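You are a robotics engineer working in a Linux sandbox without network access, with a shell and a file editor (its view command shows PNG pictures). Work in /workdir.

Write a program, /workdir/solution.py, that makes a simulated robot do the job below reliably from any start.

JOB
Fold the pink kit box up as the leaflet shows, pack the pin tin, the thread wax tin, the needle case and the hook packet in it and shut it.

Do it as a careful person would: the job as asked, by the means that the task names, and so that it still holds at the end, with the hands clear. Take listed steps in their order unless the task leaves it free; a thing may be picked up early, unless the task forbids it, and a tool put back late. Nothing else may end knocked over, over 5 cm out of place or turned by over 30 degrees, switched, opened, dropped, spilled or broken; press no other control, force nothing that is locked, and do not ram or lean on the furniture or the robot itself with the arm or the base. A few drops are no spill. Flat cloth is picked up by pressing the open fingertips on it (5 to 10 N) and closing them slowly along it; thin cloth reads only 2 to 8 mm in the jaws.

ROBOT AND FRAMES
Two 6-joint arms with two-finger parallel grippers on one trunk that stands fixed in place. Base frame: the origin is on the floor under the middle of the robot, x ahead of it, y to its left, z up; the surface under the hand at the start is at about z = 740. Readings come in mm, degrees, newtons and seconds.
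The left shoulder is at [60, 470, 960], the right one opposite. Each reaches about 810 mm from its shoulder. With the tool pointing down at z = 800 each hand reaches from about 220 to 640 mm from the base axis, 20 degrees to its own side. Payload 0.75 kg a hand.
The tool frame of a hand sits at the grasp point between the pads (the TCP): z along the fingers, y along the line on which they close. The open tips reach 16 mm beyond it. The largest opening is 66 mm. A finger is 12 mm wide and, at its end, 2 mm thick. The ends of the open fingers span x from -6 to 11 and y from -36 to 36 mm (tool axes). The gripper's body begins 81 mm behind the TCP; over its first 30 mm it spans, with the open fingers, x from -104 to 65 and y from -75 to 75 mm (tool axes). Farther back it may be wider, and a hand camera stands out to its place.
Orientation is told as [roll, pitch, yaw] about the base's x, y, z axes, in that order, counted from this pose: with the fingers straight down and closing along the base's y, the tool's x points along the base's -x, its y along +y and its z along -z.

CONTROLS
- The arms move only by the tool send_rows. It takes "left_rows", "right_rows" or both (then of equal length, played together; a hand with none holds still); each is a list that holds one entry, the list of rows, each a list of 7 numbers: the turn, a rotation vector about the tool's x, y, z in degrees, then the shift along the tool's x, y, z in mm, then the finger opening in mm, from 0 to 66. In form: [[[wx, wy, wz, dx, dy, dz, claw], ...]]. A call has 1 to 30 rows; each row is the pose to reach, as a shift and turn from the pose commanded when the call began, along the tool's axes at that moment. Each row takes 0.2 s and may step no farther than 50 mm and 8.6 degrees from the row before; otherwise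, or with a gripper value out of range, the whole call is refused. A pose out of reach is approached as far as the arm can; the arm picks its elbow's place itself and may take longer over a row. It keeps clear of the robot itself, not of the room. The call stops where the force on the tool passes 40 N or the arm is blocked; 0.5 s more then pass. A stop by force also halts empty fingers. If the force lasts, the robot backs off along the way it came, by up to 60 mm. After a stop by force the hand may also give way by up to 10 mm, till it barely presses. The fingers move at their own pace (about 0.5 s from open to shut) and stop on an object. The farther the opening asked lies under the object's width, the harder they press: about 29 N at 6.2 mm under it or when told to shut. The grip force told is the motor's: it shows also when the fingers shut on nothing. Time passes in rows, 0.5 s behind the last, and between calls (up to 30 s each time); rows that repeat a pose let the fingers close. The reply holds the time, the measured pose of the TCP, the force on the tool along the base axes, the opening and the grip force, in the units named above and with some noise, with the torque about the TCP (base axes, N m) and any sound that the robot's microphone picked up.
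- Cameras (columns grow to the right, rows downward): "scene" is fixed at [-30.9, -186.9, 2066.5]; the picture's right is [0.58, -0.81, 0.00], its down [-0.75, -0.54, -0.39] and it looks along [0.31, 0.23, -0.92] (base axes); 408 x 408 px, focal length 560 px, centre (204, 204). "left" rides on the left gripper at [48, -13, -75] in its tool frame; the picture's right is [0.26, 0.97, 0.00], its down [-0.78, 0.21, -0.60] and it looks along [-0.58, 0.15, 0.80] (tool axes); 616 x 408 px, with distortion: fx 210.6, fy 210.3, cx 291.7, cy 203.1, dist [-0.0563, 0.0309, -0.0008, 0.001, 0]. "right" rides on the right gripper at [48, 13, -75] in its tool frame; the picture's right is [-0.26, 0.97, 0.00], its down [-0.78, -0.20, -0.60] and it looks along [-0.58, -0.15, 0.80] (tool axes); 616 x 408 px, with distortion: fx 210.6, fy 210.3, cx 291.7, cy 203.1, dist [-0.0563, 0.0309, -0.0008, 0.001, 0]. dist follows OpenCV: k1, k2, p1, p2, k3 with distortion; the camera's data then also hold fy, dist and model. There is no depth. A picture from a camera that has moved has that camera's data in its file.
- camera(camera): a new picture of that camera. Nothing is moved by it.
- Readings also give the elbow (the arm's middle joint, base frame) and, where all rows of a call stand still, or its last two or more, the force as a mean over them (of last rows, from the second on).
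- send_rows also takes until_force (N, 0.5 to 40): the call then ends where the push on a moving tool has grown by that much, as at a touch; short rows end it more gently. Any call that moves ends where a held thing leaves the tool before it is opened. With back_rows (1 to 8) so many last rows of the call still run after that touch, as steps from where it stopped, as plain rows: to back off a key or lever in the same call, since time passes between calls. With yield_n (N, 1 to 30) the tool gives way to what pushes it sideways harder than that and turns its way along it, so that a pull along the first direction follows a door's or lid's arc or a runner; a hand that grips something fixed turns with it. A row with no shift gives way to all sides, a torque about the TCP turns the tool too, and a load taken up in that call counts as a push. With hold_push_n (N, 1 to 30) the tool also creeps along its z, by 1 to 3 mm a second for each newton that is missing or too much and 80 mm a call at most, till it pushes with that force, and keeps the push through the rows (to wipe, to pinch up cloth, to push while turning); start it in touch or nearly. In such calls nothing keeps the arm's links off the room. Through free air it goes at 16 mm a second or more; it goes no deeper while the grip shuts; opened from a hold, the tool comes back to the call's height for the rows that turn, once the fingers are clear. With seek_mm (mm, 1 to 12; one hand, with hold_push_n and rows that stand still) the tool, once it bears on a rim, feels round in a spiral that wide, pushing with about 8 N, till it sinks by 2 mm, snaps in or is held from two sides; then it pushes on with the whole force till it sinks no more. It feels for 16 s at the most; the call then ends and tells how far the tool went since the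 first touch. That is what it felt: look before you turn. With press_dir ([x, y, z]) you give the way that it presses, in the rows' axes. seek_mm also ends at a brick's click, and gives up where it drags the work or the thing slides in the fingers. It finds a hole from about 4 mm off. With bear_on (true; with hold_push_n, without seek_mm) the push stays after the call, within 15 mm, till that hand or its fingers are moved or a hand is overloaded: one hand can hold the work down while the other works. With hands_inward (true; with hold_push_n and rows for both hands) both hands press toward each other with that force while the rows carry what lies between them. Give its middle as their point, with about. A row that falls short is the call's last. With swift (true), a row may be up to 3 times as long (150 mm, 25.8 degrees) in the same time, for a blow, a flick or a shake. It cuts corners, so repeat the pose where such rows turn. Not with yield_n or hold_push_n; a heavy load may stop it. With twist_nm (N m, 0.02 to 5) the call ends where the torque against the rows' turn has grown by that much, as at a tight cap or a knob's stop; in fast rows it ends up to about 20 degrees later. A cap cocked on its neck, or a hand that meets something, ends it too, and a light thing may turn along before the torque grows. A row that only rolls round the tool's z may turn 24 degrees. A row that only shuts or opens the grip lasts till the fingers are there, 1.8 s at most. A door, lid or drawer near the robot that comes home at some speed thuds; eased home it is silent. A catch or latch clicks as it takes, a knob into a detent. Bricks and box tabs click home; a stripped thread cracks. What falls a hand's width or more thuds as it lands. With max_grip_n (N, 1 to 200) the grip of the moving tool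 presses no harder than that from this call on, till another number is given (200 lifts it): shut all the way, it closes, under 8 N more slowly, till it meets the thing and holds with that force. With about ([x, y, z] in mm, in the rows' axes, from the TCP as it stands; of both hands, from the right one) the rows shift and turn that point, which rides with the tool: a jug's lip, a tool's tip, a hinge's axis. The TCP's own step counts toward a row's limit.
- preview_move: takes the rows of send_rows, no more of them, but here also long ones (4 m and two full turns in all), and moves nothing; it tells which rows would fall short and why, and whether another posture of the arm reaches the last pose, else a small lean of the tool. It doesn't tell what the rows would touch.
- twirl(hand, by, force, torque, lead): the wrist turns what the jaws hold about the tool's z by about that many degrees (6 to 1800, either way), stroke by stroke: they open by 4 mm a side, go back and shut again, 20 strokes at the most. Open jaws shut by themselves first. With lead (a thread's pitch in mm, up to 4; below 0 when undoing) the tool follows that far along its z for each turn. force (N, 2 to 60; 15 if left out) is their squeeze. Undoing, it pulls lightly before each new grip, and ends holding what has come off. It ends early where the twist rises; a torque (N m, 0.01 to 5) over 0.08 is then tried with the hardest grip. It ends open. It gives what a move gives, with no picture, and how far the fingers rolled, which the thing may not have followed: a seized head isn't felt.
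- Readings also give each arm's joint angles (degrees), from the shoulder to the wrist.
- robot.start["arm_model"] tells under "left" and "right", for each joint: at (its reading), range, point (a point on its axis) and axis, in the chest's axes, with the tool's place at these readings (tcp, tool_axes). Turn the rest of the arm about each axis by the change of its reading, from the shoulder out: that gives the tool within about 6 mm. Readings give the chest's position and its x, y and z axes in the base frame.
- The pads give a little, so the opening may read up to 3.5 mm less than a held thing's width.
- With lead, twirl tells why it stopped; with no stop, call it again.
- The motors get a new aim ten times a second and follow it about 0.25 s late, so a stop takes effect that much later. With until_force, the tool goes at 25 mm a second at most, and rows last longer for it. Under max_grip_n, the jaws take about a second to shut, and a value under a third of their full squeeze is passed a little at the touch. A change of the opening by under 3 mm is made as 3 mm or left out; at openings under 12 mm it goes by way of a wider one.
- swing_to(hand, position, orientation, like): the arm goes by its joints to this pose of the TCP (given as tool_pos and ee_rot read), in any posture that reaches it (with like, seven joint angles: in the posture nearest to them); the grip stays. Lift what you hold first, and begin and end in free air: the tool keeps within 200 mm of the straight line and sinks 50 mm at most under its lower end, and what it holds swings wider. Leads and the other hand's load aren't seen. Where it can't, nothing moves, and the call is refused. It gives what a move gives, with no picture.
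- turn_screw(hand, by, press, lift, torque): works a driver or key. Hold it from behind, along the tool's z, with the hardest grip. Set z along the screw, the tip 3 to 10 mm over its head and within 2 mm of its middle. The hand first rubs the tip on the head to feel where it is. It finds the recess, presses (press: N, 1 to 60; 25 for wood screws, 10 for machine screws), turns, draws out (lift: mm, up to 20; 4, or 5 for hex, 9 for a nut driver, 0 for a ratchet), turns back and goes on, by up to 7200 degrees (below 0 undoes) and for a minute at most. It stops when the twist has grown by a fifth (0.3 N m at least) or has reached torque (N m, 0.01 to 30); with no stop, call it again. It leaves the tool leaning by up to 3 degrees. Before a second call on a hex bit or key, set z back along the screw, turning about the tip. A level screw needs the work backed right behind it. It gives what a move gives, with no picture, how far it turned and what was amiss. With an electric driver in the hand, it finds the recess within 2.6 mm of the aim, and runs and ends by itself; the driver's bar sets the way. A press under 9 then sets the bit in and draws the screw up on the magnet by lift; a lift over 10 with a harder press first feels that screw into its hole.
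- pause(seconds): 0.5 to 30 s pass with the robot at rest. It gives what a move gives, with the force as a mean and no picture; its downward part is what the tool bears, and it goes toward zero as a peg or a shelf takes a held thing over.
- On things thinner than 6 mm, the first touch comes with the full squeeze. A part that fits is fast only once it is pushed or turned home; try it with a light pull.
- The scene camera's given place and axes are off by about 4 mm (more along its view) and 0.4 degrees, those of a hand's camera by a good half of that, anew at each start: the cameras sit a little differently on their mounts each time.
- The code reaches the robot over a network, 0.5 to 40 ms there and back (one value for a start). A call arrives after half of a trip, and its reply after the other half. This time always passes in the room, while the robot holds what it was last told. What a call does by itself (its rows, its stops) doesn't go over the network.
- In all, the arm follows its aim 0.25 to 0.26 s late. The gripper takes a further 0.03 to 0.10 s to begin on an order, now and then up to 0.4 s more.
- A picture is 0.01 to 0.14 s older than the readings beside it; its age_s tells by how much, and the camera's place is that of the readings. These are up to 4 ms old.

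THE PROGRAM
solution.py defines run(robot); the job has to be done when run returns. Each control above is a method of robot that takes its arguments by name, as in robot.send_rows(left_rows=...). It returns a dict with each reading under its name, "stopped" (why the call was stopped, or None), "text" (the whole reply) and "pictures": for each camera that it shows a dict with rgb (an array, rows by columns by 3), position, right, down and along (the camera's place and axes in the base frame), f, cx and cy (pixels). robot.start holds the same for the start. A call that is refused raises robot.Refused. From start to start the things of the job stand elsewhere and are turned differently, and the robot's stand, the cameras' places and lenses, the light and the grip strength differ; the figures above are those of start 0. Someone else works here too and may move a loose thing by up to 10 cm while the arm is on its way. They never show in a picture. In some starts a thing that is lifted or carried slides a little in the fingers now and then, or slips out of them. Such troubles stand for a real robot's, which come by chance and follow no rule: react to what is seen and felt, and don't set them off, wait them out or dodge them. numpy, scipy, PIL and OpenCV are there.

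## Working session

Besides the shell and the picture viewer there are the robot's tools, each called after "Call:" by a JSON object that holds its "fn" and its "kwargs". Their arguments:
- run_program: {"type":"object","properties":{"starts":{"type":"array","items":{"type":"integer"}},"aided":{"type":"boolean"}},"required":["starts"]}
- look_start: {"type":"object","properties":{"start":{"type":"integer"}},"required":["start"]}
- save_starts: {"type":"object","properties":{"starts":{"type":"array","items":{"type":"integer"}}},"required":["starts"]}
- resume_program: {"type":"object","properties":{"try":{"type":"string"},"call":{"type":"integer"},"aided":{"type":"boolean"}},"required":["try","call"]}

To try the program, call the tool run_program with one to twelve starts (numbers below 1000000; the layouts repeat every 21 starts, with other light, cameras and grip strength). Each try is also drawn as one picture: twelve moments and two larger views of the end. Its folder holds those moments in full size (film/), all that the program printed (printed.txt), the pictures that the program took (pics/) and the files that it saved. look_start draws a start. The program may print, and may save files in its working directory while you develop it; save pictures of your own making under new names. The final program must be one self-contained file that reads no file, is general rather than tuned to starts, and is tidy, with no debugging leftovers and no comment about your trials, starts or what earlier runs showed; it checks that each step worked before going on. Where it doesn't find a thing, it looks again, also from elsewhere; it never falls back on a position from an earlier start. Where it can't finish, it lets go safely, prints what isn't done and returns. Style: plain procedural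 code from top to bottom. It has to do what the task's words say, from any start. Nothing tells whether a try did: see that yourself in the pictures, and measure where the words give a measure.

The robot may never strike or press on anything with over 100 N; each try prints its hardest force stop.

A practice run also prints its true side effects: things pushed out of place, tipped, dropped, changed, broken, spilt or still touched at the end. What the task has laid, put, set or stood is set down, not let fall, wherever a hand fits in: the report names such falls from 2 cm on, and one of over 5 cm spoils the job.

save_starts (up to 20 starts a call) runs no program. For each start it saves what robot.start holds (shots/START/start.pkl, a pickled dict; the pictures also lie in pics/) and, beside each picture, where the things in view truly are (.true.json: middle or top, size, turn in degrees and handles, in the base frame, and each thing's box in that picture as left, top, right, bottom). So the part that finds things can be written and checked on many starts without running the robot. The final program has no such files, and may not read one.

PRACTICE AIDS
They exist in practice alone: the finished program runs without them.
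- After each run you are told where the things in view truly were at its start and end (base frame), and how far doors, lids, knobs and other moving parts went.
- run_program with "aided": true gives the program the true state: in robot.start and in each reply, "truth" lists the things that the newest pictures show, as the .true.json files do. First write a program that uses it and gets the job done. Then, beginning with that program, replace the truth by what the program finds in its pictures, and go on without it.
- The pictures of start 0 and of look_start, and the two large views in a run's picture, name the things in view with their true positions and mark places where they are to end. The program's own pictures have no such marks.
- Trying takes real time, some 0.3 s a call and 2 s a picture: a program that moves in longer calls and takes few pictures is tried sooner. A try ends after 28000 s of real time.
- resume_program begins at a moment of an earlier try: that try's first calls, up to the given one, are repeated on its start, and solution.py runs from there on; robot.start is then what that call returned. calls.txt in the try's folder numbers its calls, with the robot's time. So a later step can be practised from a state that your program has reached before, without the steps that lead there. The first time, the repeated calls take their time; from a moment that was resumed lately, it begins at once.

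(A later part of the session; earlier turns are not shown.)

```bash
cd /workdir && grep -E "landed|bears|pressed|MISHAP" runs/109_start2125/dbg.txt | cut -c1-150
```

```text
[484] landed l tip[0.6 -69.3 51.7] err[0.1 -0.7 -1.1] F16 w0.0 g15.8 (368,35,1,-121) front=90 rim=78 inner=101
[491] landed l tip[-0.3 -68. 51.4] err[-0.6 -2.3 -1.7] F17 w0.0 g15.6 (368,35,1,-121) front=90 rim=78 inner=101
[498] landed l tip[-0. -64.4 51.8] err[-0.2 -1.4 -1.1] F15 w0.0 g15.6 (368,35,1,-121) front=90 rim=78 inner=101
[499] bears l tip[0. -64. 51.7] err[0. 0.4 -0.1] F22 w0.0 g16.2 (368,35,1,-121) front=90 rim=78 inner=101
[500] pressed 20 l tip[0.1 -64.1 50.9] err[0.1 0.3 -0.9] F26 w0.0 g15.5 (368,35,2,-121) front=90 rim=83 inner=98
[501] pressed 24 l tip[0.1 -64.3 50.7] err[0.1 0.1 -1.1] F29 w0.0 g16.2 (368,35,2,-121) front=90 rim=85 inner=96
[502] pressed 26 l tip[0.1 -64.7 50.4] err[0.1 -0.3 -1.4] F30 w0.0 g16.0 (368,35,2,-121) front=90 rim=88 inner=93
[503] pressed 28 l tip[0.3 -64.8 50.2] err[0.2 -0.4 -1.6] F35 w0.0 g16.0 (368,35,2,-121) front=90 rim=90 inner=91
```

```bash
cd /workdir && cp -r src bak/src_109 && python3 dev/final.py && cp solution.py bak/final_109.py && python3 -m py_compile solution.py && (python3 -m pyflakes solution.py 2>&1 | head); grep -nE "\b(say|tell|peek|checkpoint|TRUTH|truth|open|pickle|imwrite)\(|truth|TRUTH" solution.py; grep -niE "trial|earlier run|start [0-9]|layout [0-9]|debug" solution.py; grep -n "print(" solution.py
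```

```text
unused top: []
2305 lines; over 130: 11
python3.13: No module named pyflakes
641:def footprint(name, yaw):
676:        outline = footprint(name, yaw)
701:    outline = footprint(name, yaw)
1999:        corners = (footprint(name, yaw) + (foot - b)[:2]) @ B[:2, :2]
2298:        print("The box is folded, packed and shut.")
2300:        print(f"Stopped: {trouble}. Not done: {'; '.join(left_to_do)}.")
2304:    print("The hands could not be cleared.")
```

Call:
{"fn": "run_program", "kwargs": {"starts": [2131,2132,2133,2134,2135,2136,2138,2139,2140,2141], "aided": false}}

```text
start 2131: the program ran to its end; ended at 1106 s after 611 calls; force stops 0; side effects: none; picture: runs/110_start2131/film.png
truly, at the start (base frame, mm): pink kit box middle [377.0, -125.0, 741.0], turned -6.0 degrees; pin tin middle [533.0, 330.0, 757.0], turned -84.0 degrees; pink kit box inside top [377.0, -123.0, 743.0], turned -6.0 degrees; thread wax tin middle [542.0, 251.0, 757.0], turned -84.0 degrees; needle case middle [463.0, 282.0, 757.0], turned -80.0 degrees; hook packet middle [391.0, 274.0, 757.0], turned -89.0 degrees; pink kit box back wall middle [386.0, -29.0, 741.0], turned to -0.0 degrees (shut 90.0, open 0.0); pink kit box left back ear middle [266.0, -18.0, 741.0], turned to 0.0 degrees (shut 90.0, open 0.0); pink kit box lid middle [395.0, 61.0, 741.0], turned to 0.0 degrees (shut 90.0, open 0.0); pink kit box left lid wing middle [286.0, 75.0, 741.0], turned to 0.0 degrees (shut 90.0, open 0.0); pink kit box left side middle [257.0, -113.0, 741.0], turned to 0.0 degrees (shut 90.0, open 0.0); pink kit box right back ear middle [506.0, -42.0, 741.0], turned to 0.0 degrees (shut 90.0, open 0.0); pink kit box right lid wing middle [505.0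, 53.0, 741.0], turned to 0.0 degrees (shut 90.0, open 0.0); pink kit box lid flap middle [404.0, 146.0, 741.0], turned to 0.0 degrees (shut 90.0, open 0.0); pink kit box right side middle [497.0, -136.0, 741.0], turned to 0.0 degrees (shut 90.0, open 0.0); pink kit box front wall middle [367.0, -220.0, 741.0], turned to -0.0 degrees (shut 90.0, open 0.0)
truly, at the end (base frame, mm): pink kit box middle [364.0, 32.0, 741.0], turned -121.0 degrees; pink kit box inside top [366.0, 31.0, 743.0], turned -121.0 degrees; needle case middle [410.0, 46.0, 752.0], turned -121.0 degrees; hook packet middle [367.0, -19.0, 752.0], turned -121.0 degrees; notions board middle [468.0, 283.0, 744.0], turned -84.0 degrees; pink kit box wall top middle [306.0, 67.0, 790.0], turned to 87.1 degrees (shut 90.0, open 0.0); pink kit box left side middle [414.0, 114.0, 766.0], turned to 91.3 degrees (shut 90.0, open 0.0); pink kit box left lid wing middle [415.0, 107.0, 769.0], turned to 94.8 degrees (shut 90.0, open 0.0); pink kit box front wall middle [303.0, 69.0, 766.0], turned to 89.4 degrees (shut 90.0, open 0.0); pink kit box inner wall middle [309.0, 65.0, 766.0], turned to 92.0 degrees (shut 90.0, open 0.0); pink kit box lid flap middle [313.0, 63.0, 765.0], turned to 85.0 degrees (shut 90.0, open 0.0); pink kit box right side middle [315.0, -51.0, 766.0], turned to 89.7 degrees (shut 90.0, open 0.0); pink kit box right lid wing middle [322.0, -49.0, 769.0], turned to 92.7 degrees (shut 90.0, open 0.0); pink kit box right back ear middle [387.0, -63.0, 766.0], turned to 89.4 degrees (shut 90.0, open 0.0); pink kit box lid middle [370.0, 28.0, 787.0], turned to 94.6 degrees (shut 90.0, open 0.0); pink kit box left back ear middle [459.0, 56.0, 765.0], turned to 89.5 degrees (shut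 90.0, open 0.0)
truly, parts that move: pink kit box back wall turns from 90 (shut) to 0 (open) degrees: -0 at the start, -0.7 to 90.6 on the way, 87.5 at the end; pink kit box left back ear turns from 90 (shut) to 0 (open) degrees: 0 at the start, -10 to 149.2 on the way, 89.5 at the end; pink kit box lid turns from 90 (shut) to 0 (open) degrees: 0 at the start, -0.4 to 94.6 on the way, 94.6 at the end; pink kit box left lid wing turns from 90 (shut) to 0 (open) degrees: 0 at the start, 0 to 163.4 on the way, 94.8 at the end; pink kit box left side turns from 90 (shut) to 0 (open) degrees: 0 at the start, 0 to 139.3 on the way, 91.3 at the end; pink kit box right back ear turns from 90 (shut) to 0 (open) degrees: 0 at the start, -7.2 to 143.3 on the way, 89.4 at the end; pink kit box right lid wing turns from 90 (shut) to 0 (open) degrees: 0 at the start, 0 to 160.1 on the way, 92.7 at the end; pink kit box lid flap turns from 90 (shut) to 0 (open) degrees: 0 at the start, 0 to 123 on the way, 85 at the end
The box is folded, packed and shut.

start 2132: the program ran to its end; ended at 1070 s after 596 calls; force stops 0; side effects: none; picture: runs/110_start2132/film.png
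truly, at the start (base frame, mm): pink kit box middle [360.0, -65.0, 741.0], turned 30.0 degrees; pin tin middle [544.0, 311.0, 757.0], turned -94.0 degrees; pink kit box inside top [359.0, -64.0, 743.0], turned 30.0 degrees; thread wax tin middle [539.0, 231.0, 757.0], turned -94.0 degrees; needle case middle [467.0, 277.0, 757.0], turned -90.0 degrees; hook packet middle [394.0, 282.0, 757.0], turned -99.0 degrees; pink kit box back wall middle [312.0, 18.0, 741.0], turned to -0.0 degrees (shut 90.0, open 0.0); pink kit box left back ear middle [208.0, -44.0, 741.0], turned to 0.0 degrees (shut 90.0, open 0.0); pink kit box left side middle [256.0, -126.0, 741.0], turned to 0.0 degrees (shut 90.0, open 0.0); pink kit box lid middle [266.0, 96.0, 741.0], turned to -0.0 degrees (shut 90.0, open 0.0); pink kit box left lid wing middle [169.0, 43.0, 741.0], turned to 0.0 degrees (shut 90.0, open 0.0); pink kit box front wall middle [409.0, -148.0, 741.0], turned to -0.0 degrees (shut 90.0, open 0.0); pink kit box left front ear middle [305.0, -210.0, 741.0], turned to -0.0 degrees (shut 90.0, open 0.0); pink kit box right back ear middle [416.0, 78.0, 741.0], turned to 0.0 degrees (shut 90.0, open 0.0); pink kit box right side middle [464.0, -4.0, 741.0], turned to 0.0 degrees (shut 90.0, open 0.0); pink kit box wall top middle [422.0, -171.0, 741.0], turned to -0.0 degrees (shut 90.0, open 0.0)
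truly, at the end (base frame, mm): pink kit box middle [374.0, 36.0, 741.0], turned -121.0 degrees; pink kit box inside top [375.0, 36.0, 743.0], turned -121.0 degrees; needle case middle [417.0, 54.0, 752.0], turned -121.0 degrees; hook packet middle [371.0, -16.0, 752.0], turned -121.0 degrees; notions board middle [472.0, 276.0, 744.0], turned -94.0 degrees; pink kit box wall top middle [315.0, 72.0, 790.0], turned to 88.1 degrees (shut 90.0, open 0.0); pink kit box left side middle [423.0, 119.0, 766.0], turned to 91.6 degrees (shut 90.0, open 0.0); pink kit box left lid wing middle [425.0, 112.0, 768.0], turned to 93.2 degrees (shut 90.0, open 0.0); pink kit box front wall middle [312.0, 74.0, 766.0], turned to 89.4 degrees (shut 90.0, open 0.0); pink kit box inner wall middle [318.0, 70.0, 766.0], turned to 91.0 degrees (shut 90.0, open 0.0); pink kit box lid flap middle [322.0, 68.0, 764.0], turned to 84.5 degrees (shut 90.0, open 0.0); pink kit box right side middle [324.0, -46.0, 766.0], turned to 89.8 degrees (shut 90.0, open 0.0); pink kit box right lid wing middle [331.0, -44.0, 768.0], turned to 92.9 degrees (shut 90.0, open 0.0); pink kit box right back ear middle [396.0, -58.0, 766.0], turned to 89.4 degrees (shut 90.0, open 0.0); pink kit box lid middle [380.0, 33.0, 786.0], turned to 95.1 degrees (shut 90.0, open 0.0); pink kit box left back ear middle [468.0, 60.0, 765.0], turned to 89.5 degrees (shut 90.0, open 0.0)
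truly, parts that move: pink kit box back wall turns from 90 (shut) to 0 (open) degrees: -0 at the start, -2.1 to 90.7 on the way, 87.6 at the end; pink kit box left back ear turns from 90 (shut) to 0 (open) degrees: 0 at the start, -11.7 to 147.9 on the way, 89.5 at the end; pink kit box left side turns from 90 (shut) to 0 (open) degrees: 0 at the start, 0 to 140.1 on the way, 91.6 at the end; pink kit box lid turns from 90 (shut) to 0 (open) degrees: -0 at the start, -0.2 to 95.1 on the way, 95.1 at the end; pink kit box left lid wing turns from 90 (shut) to 0 (open) degrees: 0 at the start, 0 to 161 on the way, 93.2 at the end; pink kit box front wall turns from 90 (shut) to 0 (open) degrees: -0 at the start, -0.1 to 90.7 on the way, 89.4 at the end; pink kit box left front ear turns from 90 (shut) to 0 (open) degrees: -0 at the start, -11.7 to 142 on the way, 89.6 at the end; pink kit box right back ear turns from 90 (shut) to 0 (open) degrees: 0 at the start, -5.3 to 141.9 on the way, 89.4 at the end
The box is folded, packed and shut.

start 2133: the program ran to its end; ended at 1185 s after 649 calls; force stops 0; side effects: none; picture: runs/110_start2133/film.png
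truly, at the start (base frame, mm): pink kit box middle [364.0, -96.0, 741.0], turned 25.0 degrees; pin tin middle [531.0, 312.0, 757.0], turned -103.0 degrees; pink kit box inside top [363.0, -95.0, 743.0], turned 25.0 degrees; thread wax tin middle [514.0, 234.0, 757.0], turned -103.0 degrees; needle case middle [449.0, 289.0, 757.0], turned -99.0 degrees; hook packet middle [378.0, 305.0, 757.0], turned -108.0 degrees; pink kit box back wall middle [323.0, -9.0, 741.0], turned to -0.0 degrees (shut 90.0, open 0.0); pink kit box right back ear middle [433.0, 41.0, 741.0], turned to 0.0 degrees (shut 90.0, open 0.0); pink kit box lid middle [285.0, 73.0, 741.0], turned to -0.0 degrees (shut 90.0, open 0.0); pink kit box right side middle [473.0, -45.0, 741.0], turned to 0.0 degrees (shut 90.0, open 0.0); pink kit box left back ear middle [214.0, -61.0, 741.0], turned to 0.0 degrees (shut 90.0, open 0.0); pink kit box left side middle [255.0, -147.0, 741.0], turned to 0.0 degrees (shut 90.0, open 0.0); pink kit box right lid wing middle [384.0, 122.0, 741.0], turned to 0.0 degrees (shut 90.0, open 0.0); pink kit box front wall middle [404.0, -183.0, 741.0], turned to -0.0 degrees (shut 90.0, open 0.0); pink kit box left lid wing middle [184.0, 29.0, 741.0], turned to 0.0 degrees (shut 90.0, open 0.0); pink kit box wall top middle [416.0, -208.0, 741.0], turned to -0.0 degrees (shut 90.0, open 0.0)
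truly, at the end (base frame, mm): pink kit box middle [365.0, 35.0, 741.0], turned -121.0 degrees; pink kit box inside top [367.0, 34.0, 743.0], turned -121.0 degrees; needle case middle [405.0, 51.0, 752.0], turned -121.0 degrees; hook packet middle [366.0, -20.0, 752.0], turned -121.0 degrees; notions board middle [454.0, 288.0, 744.0], turned -103.0 degrees; pink kit box wall top middle [306.0, 69.0, 790.0], turned to 88.4 degrees (shut 90.0, open 0.0); pink kit box left side middle [414.0, 117.0, 766.0], turned to 91.3 degrees (shut 90.0, open 0.0); pink kit box left lid wing middle [415.0, 109.0, 770.0], turned to 97.0 degrees (shut 90.0, open 0.0); pink kit box front wall middle [303.0, 71.0, 766.0], turned to 89.4 degrees (shut 90.0, open 0.0); pink kit box inner wall middle [309.0, 67.0, 766.0], turned to 90.8 degrees (shut 90.0, open 0.0); pink kit box lid flap middle [313.0, 65.0, 766.0], turned to 85.6 degrees (shut 90.0, open 0.0); pink kit box right side middle [316.0, -48.0, 766.0], turned to 90.1 degrees (shut 90.0, open 0.0); pink kit box right lid wing middle [323.0, -46.0, 769.0], turned to 95.2 degrees (shut 90.0, open 0.0); pink kit box right back ear middle [389.0, -60.0, 765.0], turned to 89.4 degrees (shut 90.0, open 0.0); pink kit box lid middle [371.0, 31.0, 788.0], turned to 94.1 degrees (shut 90.0, open 0.0); pink kit box left back ear middle [459.0, 59.0, 765.0], turned to 89.5 degrees (shut 90.0, open 0.0)
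truly, parts that move: pink kit box back wall turns from 90 (shut) to 0 (open) degrees: -0 at the start, -0.7 to 90.6 on the way, 87.5 at the end; pink kit box right back ear turns from 90 (shut) to 0 (open) degrees: 0 at the start, -4.3 to 143.8 on the way, 89.4 at the end; pink kit box lid turns from 90 (shut) to 0 (open) degrees: -0 at the start, -0.3 to 94.1 on the way, 94.1 at the end; pink kit box right side turns from 90 (shut) to 0 (open) degrees: 0 at the start, 0 to 136.6 on the way, 90.1 at the end; pink kit box left back ear turns from 90 (shut) to 0 (open) degrees: 0 at the start, -8.2 to 148 on the way, 89.5 at the end; pink kit box left side turns from 90 (shut) to 0 (open) degrees: 0 at the start, 0 to 138.5 on the way, 91.3 at the end; pink kit box right lid wing turns from 90 (shut) to 0 (open) degrees: 0 at the start, 0 to 164.2 on the way, 95.2 at the end; pink kit box front wall turns from 90 (shut) to 0 (open) degrees: -0 at the start, -0.1 to 90.7 on the way, 89.4 at the end
The box is folded, packed and shut.

start 2134: the program ran to its end; ended at 1074 s after 572 calls; force stops 0; side effects: none; picture: runs/110_start2134/film.png
truly, at the start (base frame, mm): pink kit box middle [432.0, -75.0, 741.0], turned 12.0 degrees; pin tin middle [533.0, 375.0, 757.0], turned -85.0 degrees; pink kit box inside top [432.0, -73.0, 743.0], turned 12.0 degrees; thread wax tin middle [540.0, 296.0, 757.0], turned -85.0 degrees; needle case middle [462.0, 328.0, 757.0], turned -81.0 degrees; hook packet middle [389.0, 322.0, 757.0], turned -90.0 degrees; pink kit box left back ear middle [294.0, -7.0, 741.0], turned to 0.0 degrees (shut 90.0, open 0.0); pink kit box left lid wing middle [285.0, 87.0, 741.0], turned to 0.0 degrees (shut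 90.0, open 0.0); pink kit box left side middle [314.0, -100.0, 741.0], turned to 0.0 degrees (shut 90.0, open 0.0); pink kit box back wall middle [412.0, 19.0, 741.0], turned to -0.0 degrees (shut 90.0, open 0.0); pink kit box lid middle [393.0, 108.0, 741.0], turned to 0.0 degrees (shut 90.0, open 0.0); pink kit box lid flap middle [375.0, 192.0, 741.0], turned to 0.0 degrees (shut 90.0, open 0.0); pink kit box left front ear middle [335.0, -195.0, 741.0], turned to -0.0 degrees (shut 90.0, open 0.0); pink kit box right lid wing middle [500.0, 134.0, 741.0], turned to 0.0 degrees (shut 90.0, open 0.0); pink kit box right back ear middle [530.0, 44.0, 741.0], turned to 0.0 degrees (shut 90.0, open 0.0); pink kit box front wall middle [452.0, -168.0, 741.0], turned to -0.0 degrees (shut 90.0, open 0.0)
truly, at the end (base frame, mm): pink kit box middle [360.0, 31.0, 741.0], turned -122.0 degrees; pink kit box inside top [361.0, 30.0, 743.0], turned -122.0 degrees; needle case middle [402.0, 48.0, 752.0], turned -122.0 degrees; hook packet middle [355.0, -21.0, 752.0], turned -121.0 degrees; notions board middle [467.0, 329.0, 744.0], turned -85.0 degrees; pink kit box wall top middle [301.0, 67.0, 790.0], turned to 87.5 degrees (shut 90.0, open 0.0); pink kit box left side middle [410.0, 113.0, 766.0], turned to 91.6 degrees (shut 90.0, open 0.0); pink kit box left lid wing middle [411.0, 105.0, 768.0], turned to 96.1 degrees (shut 90.0, open 0.0); pink kit box front wall middle [298.0, 69.0, 766.0], turned to 89.4 degrees (shut 90.0, open 0.0); pink kit box inner wall middle [304.0, 65.0, 766.0], turned to 91.7 degrees (shut 90.0, open 0.0); pink kit box lid flap middle [308.0, 63.0, 763.0], turned to 84.4 degrees (shut 90.0, open 0.0); pink kit box right side middle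 [309.0, -51.0, 766.0], turned to 89.9 degrees (shut 90.0, open 0.0); pink kit box right lid wing middle [316.0, -49.0, 768.0], turned to 91.2 degrees (shut 90.0, open 0.0); pink kit box right back ear middle [381.0, -64.0, 765.0], turned to 89.4 degrees (shut 90.0, open 0.0); pink kit box lid middle [366.0, 28.0, 786.0], turned to 95.2 degrees (shut 90.0, open 0.0); pink kit box left back ear middle [454.0, 54.0, 765.0], turned to 89.5 degrees (shut 90.0, open 0.0)
truly, parts that move: pink kit box left back ear turns from 90 (shut) to 0 (open) degrees: 0 at the start, -13.2 to 148.2 on the way, 89.5 at the end; pink kit box left lid wing turns from 90 (shut) to 0 (open) degrees: 0 at the start, 0 to 166.3 on the way, 96.1 at the end; pink kit box left side turns from 90 (shut) to 0 (open) degrees: 0 at the start, 0 to 140.8 on the way, 91.6 at the end; pink kit box back wall turns from 90 (shut) to 0 (open) degrees: -0 at the start, -1.8 to 90.7 on the way, 87.6 at the end; pink kit box lid turns from 90 (shut) to 0 (open) degrees: 0 at the start, -0.3 to 95.2 on the way, 95.2 at the end; pink kit box lid flap turns from 90 (shut) to 0 (open) degrees: 0 at the start, 0 to 114.7 on the way, 84.4 at the end; pink kit box left front ear turns from 90 (shut) to 0 (open) degrees: -0 at the start, -13.2 to 141.1 on the way, 89.6 at the end; pink kit box right lid wing turns from 90 (shut) to 0 (open) degrees: 0 at the start, 0 to 157.7 on the way, 91.2 at the end
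The box is folded, packed and shut.

start 2135: the program ran to its end; ended at 1196 s after 639 calls; force stops 0; side effects: none; picture: runs/110_start2135/film.png
truly, at the start (base frame, mm): pink kit box middle [401.0, -65.0, 741.0], turned -165.0 degrees; pin tin middle [528.0, 294.0, 757.0], turned -94.0 degrees; pink kit box inside top [401.0, -67.0, 743.0], turned -165.0 degrees; thread wax tin middle [523.0, 214.0, 757.0], turned -94.0 degrees; needle case middle [451.0, 259.0, 757.0], turned -90.0 degrees; hook packet middle [378.0, 263.0, 757.0], turned -99.0 degrees; pink kit box front wall middle [376.0, 27.0, 741.0], turned to -0.0 degrees (shut 90.0, open 0.0); pink kit box wall top middle [368.0, 53.0, 741.0], turned to -0.0 degrees (shut 90.0, open 0.0); pink kit box right front ear middle [259.0, -3.0, 741.0], turned to -0.0 degrees (shut 90.0, open 0.0); pink kit box inner wall middle [361.0, 79.0, 741.0], turned to -0.0 degrees (shut 90.0, open 0.0); pink kit box right side middle [284.0, -97.0, 741.0], turned to 0.0 degrees (shut 90.0, open 0.0); pink kit box back wall middle [425.0, -158.0, 741.0], turned to -0.0 degrees (shut 90.0, open 0.0); pink kit box left front ear middle [491.0, 60.0, 741.0], turned to -0.0 degrees (shut 90.0, open 0.0); pink kit box left side middle [517.0, -34.0, 741.0], turned to 0.0 degrees (shut 90.0, open 0.0); pink kit box right back ear middle [309.0, -189.0, 741.0], turned to 0.0 degrees (shut 90.0, open 0.0); notions board middle [456.0, 259.0, 744.0], turned -94.0 degrees
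truly, at the end (base frame, mm): pink kit box middle [361.0, 38.0, 741.0], turned -120.0 degrees; pink kit box inside top [362.0, 38.0, 743.0], turned -120.0 degrees; needle case middle [401.0, 57.0, 752.0], turned -120.0 degrees; hook packet middle [360.0, -12.0, 752.0], turned -121.0 degrees; notions board middle [458.0, 257.0, 744.0], turned -94.0 degrees; pink kit box wall top middle [302.0, 73.0, 790.0], turned to 87.1 degrees (shut 90.0, open 0.0); pink kit box left side middle [409.0, 121.0, 766.0], turned to 91.1 degrees (shut 90.0, open 0.0); pink kit box left lid wing middle [410.0, 114.0, 770.0], turned to 95.7 degrees (shut 90.0, open 0.0); pink kit box front wall middle [299.0, 75.0, 766.0], turned to 89.4 degrees (shut 90.0, open 0.0); pink kit box inner wall middle [305.0, 71.0, 766.0], turned to 92.0 degrees (shut 90.0, open 0.0); pink kit box lid flap middle [309.0, 69.0, 766.0], turned to 85.6 degrees (shut 90.0, open 0.0); pink kit box right lid wing middle [319.0, -43.0, 769.0], turned to 92.1 degrees (shut 90.0, open 0.0); pink kit box right side middle [313.0, -44.0, 766.0], turned to 91.4 degrees (shut 90.0, open 0.0); pink kit box right back ear middle [385.0, -56.0, 765.0], turned to 89.5 degrees (shut 90.0, open 0.0); pink kit box lid middle [367.0, 35.0, 788.0], turned to 94.1 degrees (shut 90.0, open 0.0); pink kit box left back ear middle [455.0, 64.0, 765.0], turned to 89.5 degrees (shut 90.0, open 0.0)
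truly, parts that move: pink kit box front wall turns from 90 (shut) to 0 (open) degrees: -0 at the start, -1.7 to 90.7 on the way, 89.4 at the end; pink kit box wall top turns from 90 (shut) to 0 (open) degrees: -0 at the start, -0.5 to 88.8 on the way, 87.1 at the end; pink kit box right front ear turns from 90 (shut) to 0 (open) degrees: -0 at the start, -9 to 141.6 on the way, 89.6 at the end; pink kit box inner wall turns from 90 (shut) to 0 (open) degrees: -0 at the start, -0 to 138.1 on the way, 92 at the end; pink kit box right side turns from 90 (shut) to 0 (open) degrees: 0 at the start, 0 to 138.9 on the way, 91.4 at the end; pink kit box back wall turns from 90 (shut) to 0 (open) degrees: -0 at the start, -1.1 to 90.7 on the way, 87.5 at the end; pink kit box left front ear turns from 90 (shut) to 0 (open) degrees: -0 at the start, -1.1 to 141 on the way, 89.6 at the end; pink kit box left side turns from 90 (shut) to 0 (open) degrees: 0 at the start, 0 to 136.3 on the way, 91.1 at the end
The box is folded, packed and shut.

start 2136: the program ran to its end; ended at 1072 s after 578 calls; force stops 0; side effects: none; picture: runs/110_start2136/film.png
truly, at the start (base frame, mm): pink kit box middle [354.0, -61.0, 741.0], turned 23.0 degrees; pin tin middle [535.0, 327.0, 757.0], turned -89.0 degrees; pink kit box inside top [354.0, -59.0, 743.0], turned 23.0 degrees; thread wax tin middle [536.0, 247.0, 757.0], turned -89.0 degrees; needle case middle [461.0, 286.0, 757.0], turned -85.0 degrees; hook packet middle [388.0, 285.0, 757.0], turned -94.0 degrees; pink kit box back wall middle [317.0, 27.0, 741.0], turned to -0.0 degrees (shut 90.0, open 0.0); pink kit box right back ear middle [428.0, 74.0, 741.0], turned to 0.0 degrees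 (shut 90.0, open 0.0); pink kit box right side middle [465.0, -13.0, 741.0], turned to 0.0 degrees (shut 90.0, open 0.0); pink kit box lid middle [281.0, 111.0, 741.0], turned to -0.0 degrees (shut 90.0, open 0.0); pink kit box front wall middle [392.0, -149.0, 741.0], turned to -0.0 degrees (shut 90.0, open 0.0); pink kit box left back ear middle [206.0, -20.0, 741.0], turned to 0.0 degrees (shut 90.0, open 0.0); pink kit box left side middle [243.0, -108.0, 741.0], turned to 0.0 degrees (shut 90.0, open 0.0); pink kit box right lid wing middle [381.0, 157.0, 741.0], turned to 0.0 degrees (shut 90.0, open 0.0); pink kit box wall top middle [402.0, -174.0, 741.0], turned to -0.0 degrees (shut 90.0, open 0.0); notions board middle [466.0, 286.0, 744.0], turned -89.0 degrees
truly, at the end (base frame, mm): pink kit box middle [370.0, 32.0, 741.0], turned -122.0 degrees; pink kit box inside top [372.0, 31.0, 743.0], turned -122.0 degrees; needle case middle [416.0, 49.0, 752.0], turned -121.0 degrees; hook packet middle [370.0, -19.0, 752.0], turned -122.0 degrees; notions board middle [473.0, 290.0, 744.0], turned -89.0 degrees; pink kit box wall top middle [312.0, 69.0, 790.0], turned to 88.0 degrees (shut 90.0, open 0.0); pink kit box left side middle [422.0, 114.0, 766.0], turned to 90.8 degrees (shut 90.0, open 0.0); pink kit box left lid wing middle [423.0, 107.0, 770.0], turned to 93.8 degrees (shut 90.0, open 0.0); pink kit box front wall middle [310.0, 71.0, 766.0], turned to 89.4 degrees (shut 90.0, open 0.0); pink kit box inner wall middle [316.0, 67.0, 766.0], turned to 91.2 degrees (shut 90.0, open 0.0); pink kit box lid flap middle [319.0, 64.0, 766.0], turned to 85.7 degrees (shut 90.0, open 0.0); pink kit box right side middle [319.0, -50.0, 766.0], turned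 to 89.6 degrees (shut 90.0, open 0.0); pink kit box right lid wing middle [325.0, -47.0, 770.0], turned to 91.9 degrees (shut 90.0, open 0.0); pink kit box right back ear middle [391.0, -63.0, 766.0], turned to 89.4 degrees (shut 90.0, open 0.0); pink kit box lid middle [376.0, 28.0, 788.0], turned to 94.0 degrees (shut 90.0, open 0.0); pink kit box left back ear middle [465.0, 54.0, 765.0], turned to 89.5 degrees (shut 90.0, open 0.0)
truly, parts that move: pink kit box back wall turns from 90 (shut) to 0 (open) degrees: -0 at the start, -1.1 to 90.6 on the way, 87.5 at the end; pink kit box right back ear turns from 90 (shut) to 0 (open) degrees: 0 at the start, -1.9 to 142.1 on the way, 89.4 at the end; pink kit box right side turns from 90 (shut) to 0 (open) degrees: 0 at the start, 0 to 135.3 on the way, 89.6 at the end; pink kit box lid turns from 90 (shut) to 0 (open) degrees: -0 at the start, -0.2 to 94 on the way, 94 at the end; pink kit box front wall turns from 90 (shut) to 0 (open) degrees: -0 at the start, -0.1 to 90.7 on the way, 89.4 at the end; pink kit box left back ear turns from 90 (shut) to 0 (open) degrees: 0 at the start, -15.2 to 148.7 on the way, 89.5 at the end; pink kit box left side turns from 90 (shut) to 0 (open) degrees: 0 at the start, 0 to 141.8 on the way, 90.8 at the end; pink kit box right lid wing turns from 90 (shut) to 0 (open) degrees: 0 at the start, 0 to 158.9 on the way, 91.9 at the end
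The box is folded, packed and shut.

start 2138: the program ran to its end; ended at 1142 s after 609 calls; force stops 0; side effects: none; picture: runs/110_start2138/film.png
truly, at the start (base frame, mm): pink kit box middle [455.0, -78.0, 741.0], turned 5.0 degrees; pin tin middle [507.0, 344.0, 757.0], turned -90.0 degrees; pink kit box inside top [455.0, -76.0, 743.0], turned 5.0 degrees; thread wax tin middle [507.0, 264.0, 757.0], turned -90.0 degrees; needle case middle [432.0, 305.0, 757.0], turned -86.0 degrees; hook packet middle [359.0, 305.0, 757.0], turned -95.0 degrees; pink kit box left back ear middle [327.0, 6.0, 741.0], turned to 0.0 degrees (shut 90.0, open 0.0); pink kit box left side middle [335.0, -89.0, 741.0], turned to 0.0 degrees (shut 90.0, open 0.0); pink kit box left lid wing middle [328.0, 100.0, 741.0], turned to 0.0 degrees (shut 90.0, open 0.0); notions board middle [437.0, 305.0, 744.0], turned -90.0 degrees; pink kit box back wall middle [447.0, 17.0, 741.0], turned to -0.0 degrees (shut 90.0, open 0.0); pink kit box left front ear middle [344.0, -186.0, 741.0], turned to -0.0 degrees (shut 90.0, open 0.0); pink kit box lid middle [438.0, 108.0, 741.0], turned to 0.0 degrees (shut 90.0, open 0.0); pink kit box lid flap middle [431.0, 193.0, 741.0], turned to 0.0 degrees (shut 90.0, open 0.0); pink kit box front wall middle [464.0, -173.0, 741.0], turned to -0.0 degrees (shut 90.0, open 0.0); pink kit box wall top middle [467.0, -201.0, 741.0], turned to -0.0 degrees (shut 90.0, open 0.0)
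truly, at the end (base frame, mm): pink kit box middle [372.0, 33.0, 741.0], turned -121.0 degrees; pink kit box inside top [374.0, 32.0, 743.0], turned -121.0 degrees; needle case middle [414.0, 49.0, 752.0], turned -121.0 degrees; hook packet middle [368.0, -20.0, 752.0], turned -122.0 degrees; notions board middle [437.0, 305.0, 744.0], turned -90.0 degrees; pink kit box wall top middle [314.0, 69.0, 790.0], turned to 88.0 degrees (shut 90.0, open 0.0); pink kit box left side middle [422.0, 115.0, 766.0], turned to 90.9 degrees (shut 90.0, open 0.0); pink kit box left lid wing middle [423.0, 108.0, 770.0], turned to 94.9 degrees (shut 90.0, open 0.0); pink kit box front wall middle [311.0, 70.0, 766.0], turned to 89.4 degrees (shut 90.0, open 0.0); pink kit box inner wall middle [317.0, 67.0, 766.0], turned to 91.1 degrees (shut 90.0, open 0.0); pink kit box lid flap middle [321.0, 64.0, 767.0], turned to 86.0 degrees (shut 90.0, open 0.0); pink kit box right side middle [322.0, -50.0, 766.0], turned to 89.6 degrees (shut 90.0, open 0.0); pink kit box right lid wing middle [330.0, -46.0, 770.0], turned to 96.3 degrees (shut 90.0, open 0.0); pink kit box right back ear middle [395.0, -62.0, 766.0], turned to 89.4 degrees (shut 90.0, open 0.0); pink kit box lid middle [379.0, 29.0, 788.0], turned to 93.7 degrees (shut 90.0, open 0.0); pink kit box left back ear middle [467.0, 56.0, 765.0], turned to 89.5 degrees (shut 90.0, open 0.0)
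truly, parts that move: pink kit box left back ear turns from 90 (shut) to 0 (open) degrees: 0 at the start, -17.2 to 148.8 on the way, 89.5 at the end; pink kit box left side turns from 90 (shut) to 0 (open) degrees: 0 at the start, 0 to 142.4 on the way, 90.9 at the end; pink kit box left lid wing turns from 90 (shut) to 0 (open) degrees: 0 at the start, 0 to 163.4 on the way, 94.9 at the end; pink kit box back wall turns from 90 (shut) to 0 (open) degrees: -0 at the start, -0.6 to 90.8 on the way, 87.5 at the end; pink kit box left front ear turns from 90 (shut) to 0 (open) degrees: -0 at the start, -17.2 to 141.9 on the way, 89.6 at the end; pink kit box lid turns from 90 (shut) to 0 (open) degrees: 0 at the start, -0.2 to 93.7 on the way, 93.7 at the end; pink kit box lid flap turns from 90 (shut) to 0 (open) degrees: 0 at the start, 0 to 122.5 on the way, 86 at the end; pink kit box front wall turns from 90 (shut) to 0 (open) degrees: -0 at the start, -0.1 to 90.7 on the way, 89.4 at the end
The box is folded, packed and shut.

start 2139: the program ran to its end; ended at 1120 s after 606 calls; force stops 0; side effects: none; picture: runs/110_start2139/film.png
truly, at the start (base frame, mm): pink kit box middle [368.0, -98.0, 741.0], turned -7.0 degrees; pin tin middle [533.0, 332.0, 757.0], turned -91.0 degrees; pink kit box inside top [368.0, -96.0, 743.0], turned -7.0 degrees; thread wax tin middle [531.0, 252.0, 757.0], turned -91.0 degrees; needle case middle [457.0, 294.0, 757.0], turned -87.0 degrees; hook packet middle [384.0, 295.0, 757.0], turned -96.0 degrees; pink kit box left side middle [248.0, -84.0, 741.0], turned to 0.0 degrees (shut 90.0, open 0.0); pink kit box left back ear middle [259.0, 11.0, 741.0], turned to 0.0 degrees (shut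 90.0, open 0.0); pink kit box back wall middle [379.0, -3.0, 741.0], turned to -0.0 degrees (shut 90.0, open 0.0); pink kit box left lid wing middle [281.0, 103.0, 741.0], turned to 0.0 degrees (shut 90.0, open 0.0); pink kit box left front ear middle [236.0, -180.0, 741.0], turned to -0.0 degrees (shut 90.0, open 0.0); pink kit box lid middle [390.0, 87.0, 741.0], turned to 0.0 degrees (shut 90.0, open 0.0); pink kit box front wall middle [356.0, -193.0, 741.0], turned to -0.0 degrees (shut 90.0, open 0.0); pink kit box wall top middle [353.0, -220.0, 741.0], turned to -0.0 degrees (shut 90.0, open 0.0); notions board middle [462.0, 293.0, 744.0], turned -91.0 degrees; pink kit box right side middle [487.0, -112.0, 741.0], turned to 0.0 degrees (shut 90.0, open 0.0)
truly, at the end (base frame, mm): pink kit box middle [368.0, 37.0, 741.0], turned -120.0 degrees; pink kit box inside top [369.0, 36.0, 743.0], turned -120.0 degrees; needle case middle [410.0, 54.0, 752.0], turned -121.0 degrees; hook packet middle [365.0, -15.0, 752.0], turned -120.0 degrees; notions board middle [462.0, 293.0, 744.0], turned -91.0 degrees; pink kit box wall top middle [309.0, 72.0, 790.0], turned to 87.1 degrees (shut 90.0, open 0.0); pink kit box left side middle [417.0, 120.0, 766.0], turned to 90.9 degrees (shut 90.0, open 0.0); pink kit box left lid wing middle [418.0, 113.0, 770.0], turned to 94.3 degrees (shut 90.0, open 0.0); pink kit box front wall middle [306.0, 73.0, 766.0], turned to 89.4 degrees (shut 90.0, open 0.0); pink kit box inner wall middle [312.0, 70.0, 766.0], turned to 92.1 degrees (shut 90.0, open 0.0); pink kit box lid flap middle [316.0, 68.0, 766.0], turned to 85.7 degrees (shut 90.0, open 0.0); pink kit box right side middle [319.0, -46.0, 766.0], turned to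 89.6 degrees (shut 90.0, open 0.0); pink kit box right lid wing middle [326.0, -44.0, 770.0], turned to 94.0 degrees (shut 90.0, open 0.0); pink kit box right back ear middle [392.0, -58.0, 766.0], turned to 89.4 degrees (shut 90.0, open 0.0); pink kit box lid middle [374.0, 33.0, 788.0], turned to 94.0 degrees (shut 90.0, open 0.0); pink kit box left back ear middle [462.0, 62.0, 765.0], turned to 89.5 degrees (shut 90.0, open 0.0)
truly, parts that move: pink kit box left side turns from 90 (shut) to 0 (open) degrees: 0 at the start, 0 to 141.7 on the way, 90.9 at the end; pink kit box left back ear turns from 90 (shut) to 0 (open) degrees: 0 at the start, -15 to 147.5 on the way, 89.5 at the end; pink kit box back wall turns from 90 (shut) to 0 (open) degrees: -0 at the start, -1.4 to 90.7 on the way, 87.5 at the end; pink kit box left lid wing turns from 90 (shut) to 0 (open) degrees: 0 at the start, 0 to 161.9 on the way, 94.3 at the end; pink kit box left front ear turns from 90 (shut) to 0 (open) degrees: -0 at the start, -15 to 141.5 on the way, 89.6 at the end; pink kit box lid turns from 90 (shut) to 0 (open) degrees: 0 at the start, -0.1 to 94 on the way, 94 at the end; pink kit box front wall turns from 90 (shut) to 0 (open) degrees: -0 at the start, -0 to 90.7 on the way, 89.4 at the end; pink kit box wall top turns from 90 (shut) to 0 (open) degrees: -0 at the start, -1.1 to 88.3 on the way, 87.1 at the end
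The box is folded, packed and shut.

start 2140: the program ran to its end; ended at 1094 s after 593 calls; force stops 0; side effects: none; picture: runs/110_start2140/film.png
truly, at the start (base frame, mm): pink kit box middle [340.0, -52.0, 741.0], turned 26.0 degrees; pin tin middle [504.0, 346.0, 757.0], turned -90.0 degrees; pink kit box inside top [340.0, -50.0, 743.0], turned 26.0 degrees; thread wax tin middle [505.0, 266.0, 757.0], turned -90.0 degrees; needle case middle [429.0, 306.0, 757.0], turned -86.0 degrees; hook packet middle [356.0, 306.0, 757.0], turned -95.0 degrees; pink kit box back wall middle [298.0, 34.0, 741.0], turned to -0.0 degrees (shut 90.0, open 0.0); pink kit box left back ear middle [190.0, -20.0, 741.0], turned to 0.0 degrees (shut 90.0, open 0.0); pink kit box lid middle [258.0, 115.0, 741.0], turned to -0.0 degrees (shut 90.0, open 0.0); pink kit box left side middle [232.0, -105.0, 741.0], turned to 0.0 degrees (shut 90.0, open 0.0); pink kit box right back ear middle [406.0, 87.0, 741.0], turned to 0.0 degrees (shut 90.0, open 0.0); pink kit box left lid wing middle [158.0, 69.0, 741.0], turned to 0.0 degrees (shut 90.0, open 0.0); pink kit box right side middle [449.0, 2.0, 741.0], turned to 0.0 degrees (shut 90.0, open 0.0); pink kit box right lid wing middle [355.0, 167.0, 741.0], turned to 0.0 degrees (shut 90.0, open 0.0); pink kit box front wall middle [383.0, -138.0, 741.0], turned to -0.0 degrees (shut 90.0, open 0.0); pink kit box lid flap middle [220.0, 192.0, 741.0], turned to 0.0 degrees (shut 90.0, open 0.0)
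truly, at the end (base frame, mm): pink kit box middle [373.0, 34.0, 741.0], turned -121.0 degrees; pink kit box inside top [375.0, 33.0, 743.0], turned -121.0 degrees; needle case middle [418.0, 52.0, 752.0], turned -120.0 degrees; hook packet middle [375.0, -17.0, 752.0], turned -121.0 degrees; notions board middle [435.0, 306.0, 744.0], turned -90.0 degrees; pink kit box wall top middle [314.0, 69.0, 790.0], turned to 80.6 degrees (shut 90.0, open 0.0); pink kit box left side middle [422.0, 117.0, 766.0], turned to 90.8 degrees (shut 90.0, open 0.0); pink kit box left lid wing middle [423.0, 109.0, 768.0], turned to 96.7 degrees (shut 90.0, open 0.0); pink kit box front wall middle [311.0, 71.0, 766.0], turned to 89.5 degrees (shut 90.0, open 0.0); pink kit box inner wall middle [317.0, 67.0, 767.0], turned to 98.4 degrees (shut 90.0, open 0.0); pink kit box lid flap middle [321.0, 65.0, 763.0], turned to 84.5 degrees (shut 90.0, open 0.0); pink kit box right side middle [324.0, -49.0, 766.0], turned to 89.8 degrees (shut 90.0, open 0.0); pink kit box right lid wing middle [331.0, -47.0, 768.0], turned to 91.8 degrees (shut 90.0, open 0.0); pink kit box right back ear middle [397.0, -61.0, 766.0], turned to 89.4 degrees (shut 90.0, open 0.0); pink kit box lid middle [379.0, 30.0, 786.0], turned to 95.2 degrees (shut 90.0, open 0.0); pink kit box left back ear middle [467.0, 59.0, 765.0], turned to 89.5 degrees (shut 90.0, open 0.0)
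truly, parts that move: pink kit box back wall turns from 90 (shut) to 0 (open) degrees: -0 at the start, -0.8 to 90.7 on the way, 87.6 at the end; pink kit box left back ear turns from 90 (shut) to 0 (open) degrees: 0 at the start, -14.3 to 148.1 on the way, 89.5 at the end; pink kit box lid turns from 90 (shut) to 0 (open) degrees: -0 at the start, -0.2 to 95.2 on the way, 95.2 at the end; pink kit box left side turns from 90 (shut) to 0 (open) degrees: 0 at the start, 0 to 141.4 on the way, 90.8 at the end; pink kit box right back ear turns from 90 (shut) to 0 (open) degrees: 0 at the start, -6.4 to 144.5 on the way, 89.4 at the end; pink kit box left lid wing turns from 90 (shut) to 0 (open) degrees: 0 at the start, 0 to 166.5 on the way, 96.7 at the end; pink kit box right side turns from 90 (shut) to 0 (open) degrees: 0 at the start, 0 to 137.6 on the way, 89.8 at the end; pink kit box right lid wing turns from 90 (shut) to 0 (open) degrees: 0 at the start, 0 to 158.4 on the way, 91.8 at the end
The box is folded, packed and shut.

start 2141: the program ran to its end; ended at 1051 s after 561 calls; force stops 0; side effects: none; picture: runs/110_start2141/film.png
truly, at the start (base frame, mm): pink kit box middle [435.0, -79.0, 741.0], turned 0.0 degrees; pin tin middle [537.0, 334.0, 757.0], turned -98.0 degrees; pink kit box inside top [435.0, -78.0, 743.0], turned 0.0 degrees; thread wax tin middle [525.0, 254.0, 757.0], turned -98.0 degrees; needle case middle [457.0, 305.0, 757.0], turned -94.0 degrees; hook packet middle [384.0, 315.0, 757.0], turned -103.0 degrees; pink kit box left side middle [315.0, -79.0, 741.0], turned to 0.0 degrees (shut 90.0, open 0.0); pink kit box left back ear middle [315.0, 16.0, 741.0], turned to 0.0 degrees (shut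 90.0, open 0.0); pink kit box back wall middle [435.0, 16.0, 741.0], turned to -0.0 degrees (shut 90.0, open 0.0); pink kit box left lid wing middle [326.0, 110.0, 741.0], turned to 0.0 degrees (shut 90.0, open 0.0); pink kit box left front ear middle [315.0, -177.0, 741.0], turned to -0.0 degrees (shut 90.0, open 0.0); pink kit box lid middle [436.0, 107.0, 741.0], turned to 0.0 degrees (shut 90.0, open 0.0); pink kit box front wall middle [435.0, -175.0, 741.0], turned to -0.0 degrees (shut 90.0, open 0.0); pink kit box wall top middle [435.0, -203.0, 741.0], turned to -0.0 degrees (shut 90.0, open 0.0); notions board middle [462.0, 304.0, 744.0], turned -98.0 degrees; pink kit box right side middle [556.0, -80.0, 741.0], turned to 0.0 degrees (shut 90.0, open 0.0)
truly, at the end (base frame, mm): pink kit box middle [372.0, 37.0, 741.0], turned -121.0 degrees; pink kit box inside top [374.0, 36.0, 743.0], turned -121.0 degrees; needle case middle [417.0, 57.0, 752.0], turned -120.0 degrees; hook packet middle [375.0, -13.0, 752.0], turned -120.0 degrees; notions board middle [462.0, 304.0, 744.0], turned -98.0 degrees; pink kit box wall top middle [313.0, 72.0, 790.0], turned to 87.7 degrees (shut 90.0, open 0.0); pink kit box left side middle [421.0, 120.0, 766.0], turned to 91.6 degrees (shut 90.0, open 0.0); pink kit box left lid wing middle [422.0, 113.0, 770.0], turned to 95.1 degrees (shut 90.0, open 0.0); pink kit box front wall middle [310.0, 74.0, 766.0], turned to 89.4 degrees (shut 90.0, open 0.0); pink kit box inner wall middle [316.0, 70.0, 766.0], turned to 91.4 degrees (shut 90.0, open 0.0); pink kit box lid flap middle [320.0, 68.0, 767.0], turned to 85.9 degrees (shut 90.0, open 0.0); pink kit box right side middle [323.0, -46.0, 766.0], turned to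 90.2 degrees (shut 90.0, open 0.0); pink kit box right lid wing middle [330.0, -43.0, 770.0], turned to 93.4 degrees (shut 90.0, open 0.0); pink kit box right back ear middle [395.0, -57.0, 765.0], turned to 89.4 degrees (shut 90.0, open 0.0); pink kit box lid middle [378.0, 34.0, 788.0], turned to 93.7 degrees (shut 90.0, open 0.0); pink kit box left back ear middle [466.0, 62.0, 765.0], turned to 89.5 degrees (shut 90.0, open 0.0)
truly, parts that move: pink kit box left side turns from 90 (shut) to 0 (open) degrees: 0 at the start, 0 to 141.9 on the way, 91.6 at the end; pink kit box left back ear turns from 90 (shut) to 0 (open) degrees: 0 at the start, -15.7 to 146.3 on the way, 89.5 at the end; pink kit box back wall turns from 90 (shut) to 0 (open) degrees: -0 at the start, -2.4 to 90.7 on the way, 87.5 at the end; pink kit box left lid wing turns from 90 (shut) to 0 (open) degrees: 0 at the start, 0 to 163.5 on the way, 95.1 at the end; pink kit box left front ear turns from 90 (shut) to 0 (open) degrees: -0 at the start, -15.8 to 142.1 on the way, 89.6 at the end; pink kit box lid turns from 90 (shut) to 0 (open) degrees: 0 at the start, -0.2 to 93.7 on the way, 93.7 at the end; pink kit box front wall turns from 90 (shut) to 0 (open) degrees: -0 at the start, -0 to 90.7 on the way, 89.4 at the end; pink kit box wall top turns from 90 (shut) to 0 (open) degrees: -0 at the start, -0.7 to 89 on the way, 87.7 at the end
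The box is folded, packed and shut.
```

```bash
cd /workdir && cmp solution.py bak/final_109.py && ls runs/110_start2140/pics | grep png | tail -9 | tr '\n' ' '; ls runs/110_start2140/film | tr '\n' ' '; cat > /tmp/s.py <<'EOF'
import glob,cv2,numpy as np
rows=[]
for d in sorted(glob.glob('runs/110_*')):
    P=sorted(glob.glob(d+'/pics/*.png'))
    hand=[p for p in P if 'scene' not in p]
    a=cv2.imread(hand[-3]); e=cv2.imread([p for p in P if 'scene' in p][-1])
    a=cv2.resize(a,(423,280),interpolation=cv2.INTER_AREA); e=cv2.resize(e[60:340,40:320],(280,280))
    cv2.putText(a,d[-4:],(4,18),0,.6,(255,255,0),2)
    rows.append(np.hstack([a,e]))
cv2.imwrite('view/final_check.png',np.vstack([np.hstack(rows[i:i+2]) for i in range(0,10,2)]))
EOF
python3 /tmp/s.py
```

```text
595_left.png 601_left.png 608_left.png 611_left.png 617_left.png 623_left.png 627_left.png 629_left.png 648_scene.png 00_0s.png 01_36s.png 02_89s.png 03_125s.png 04_176s.png 05_289s.png 06_410s.png 07_630s.png 08_713s.png 09_836s.png 10_1011s.png 11_1094s.png 
```

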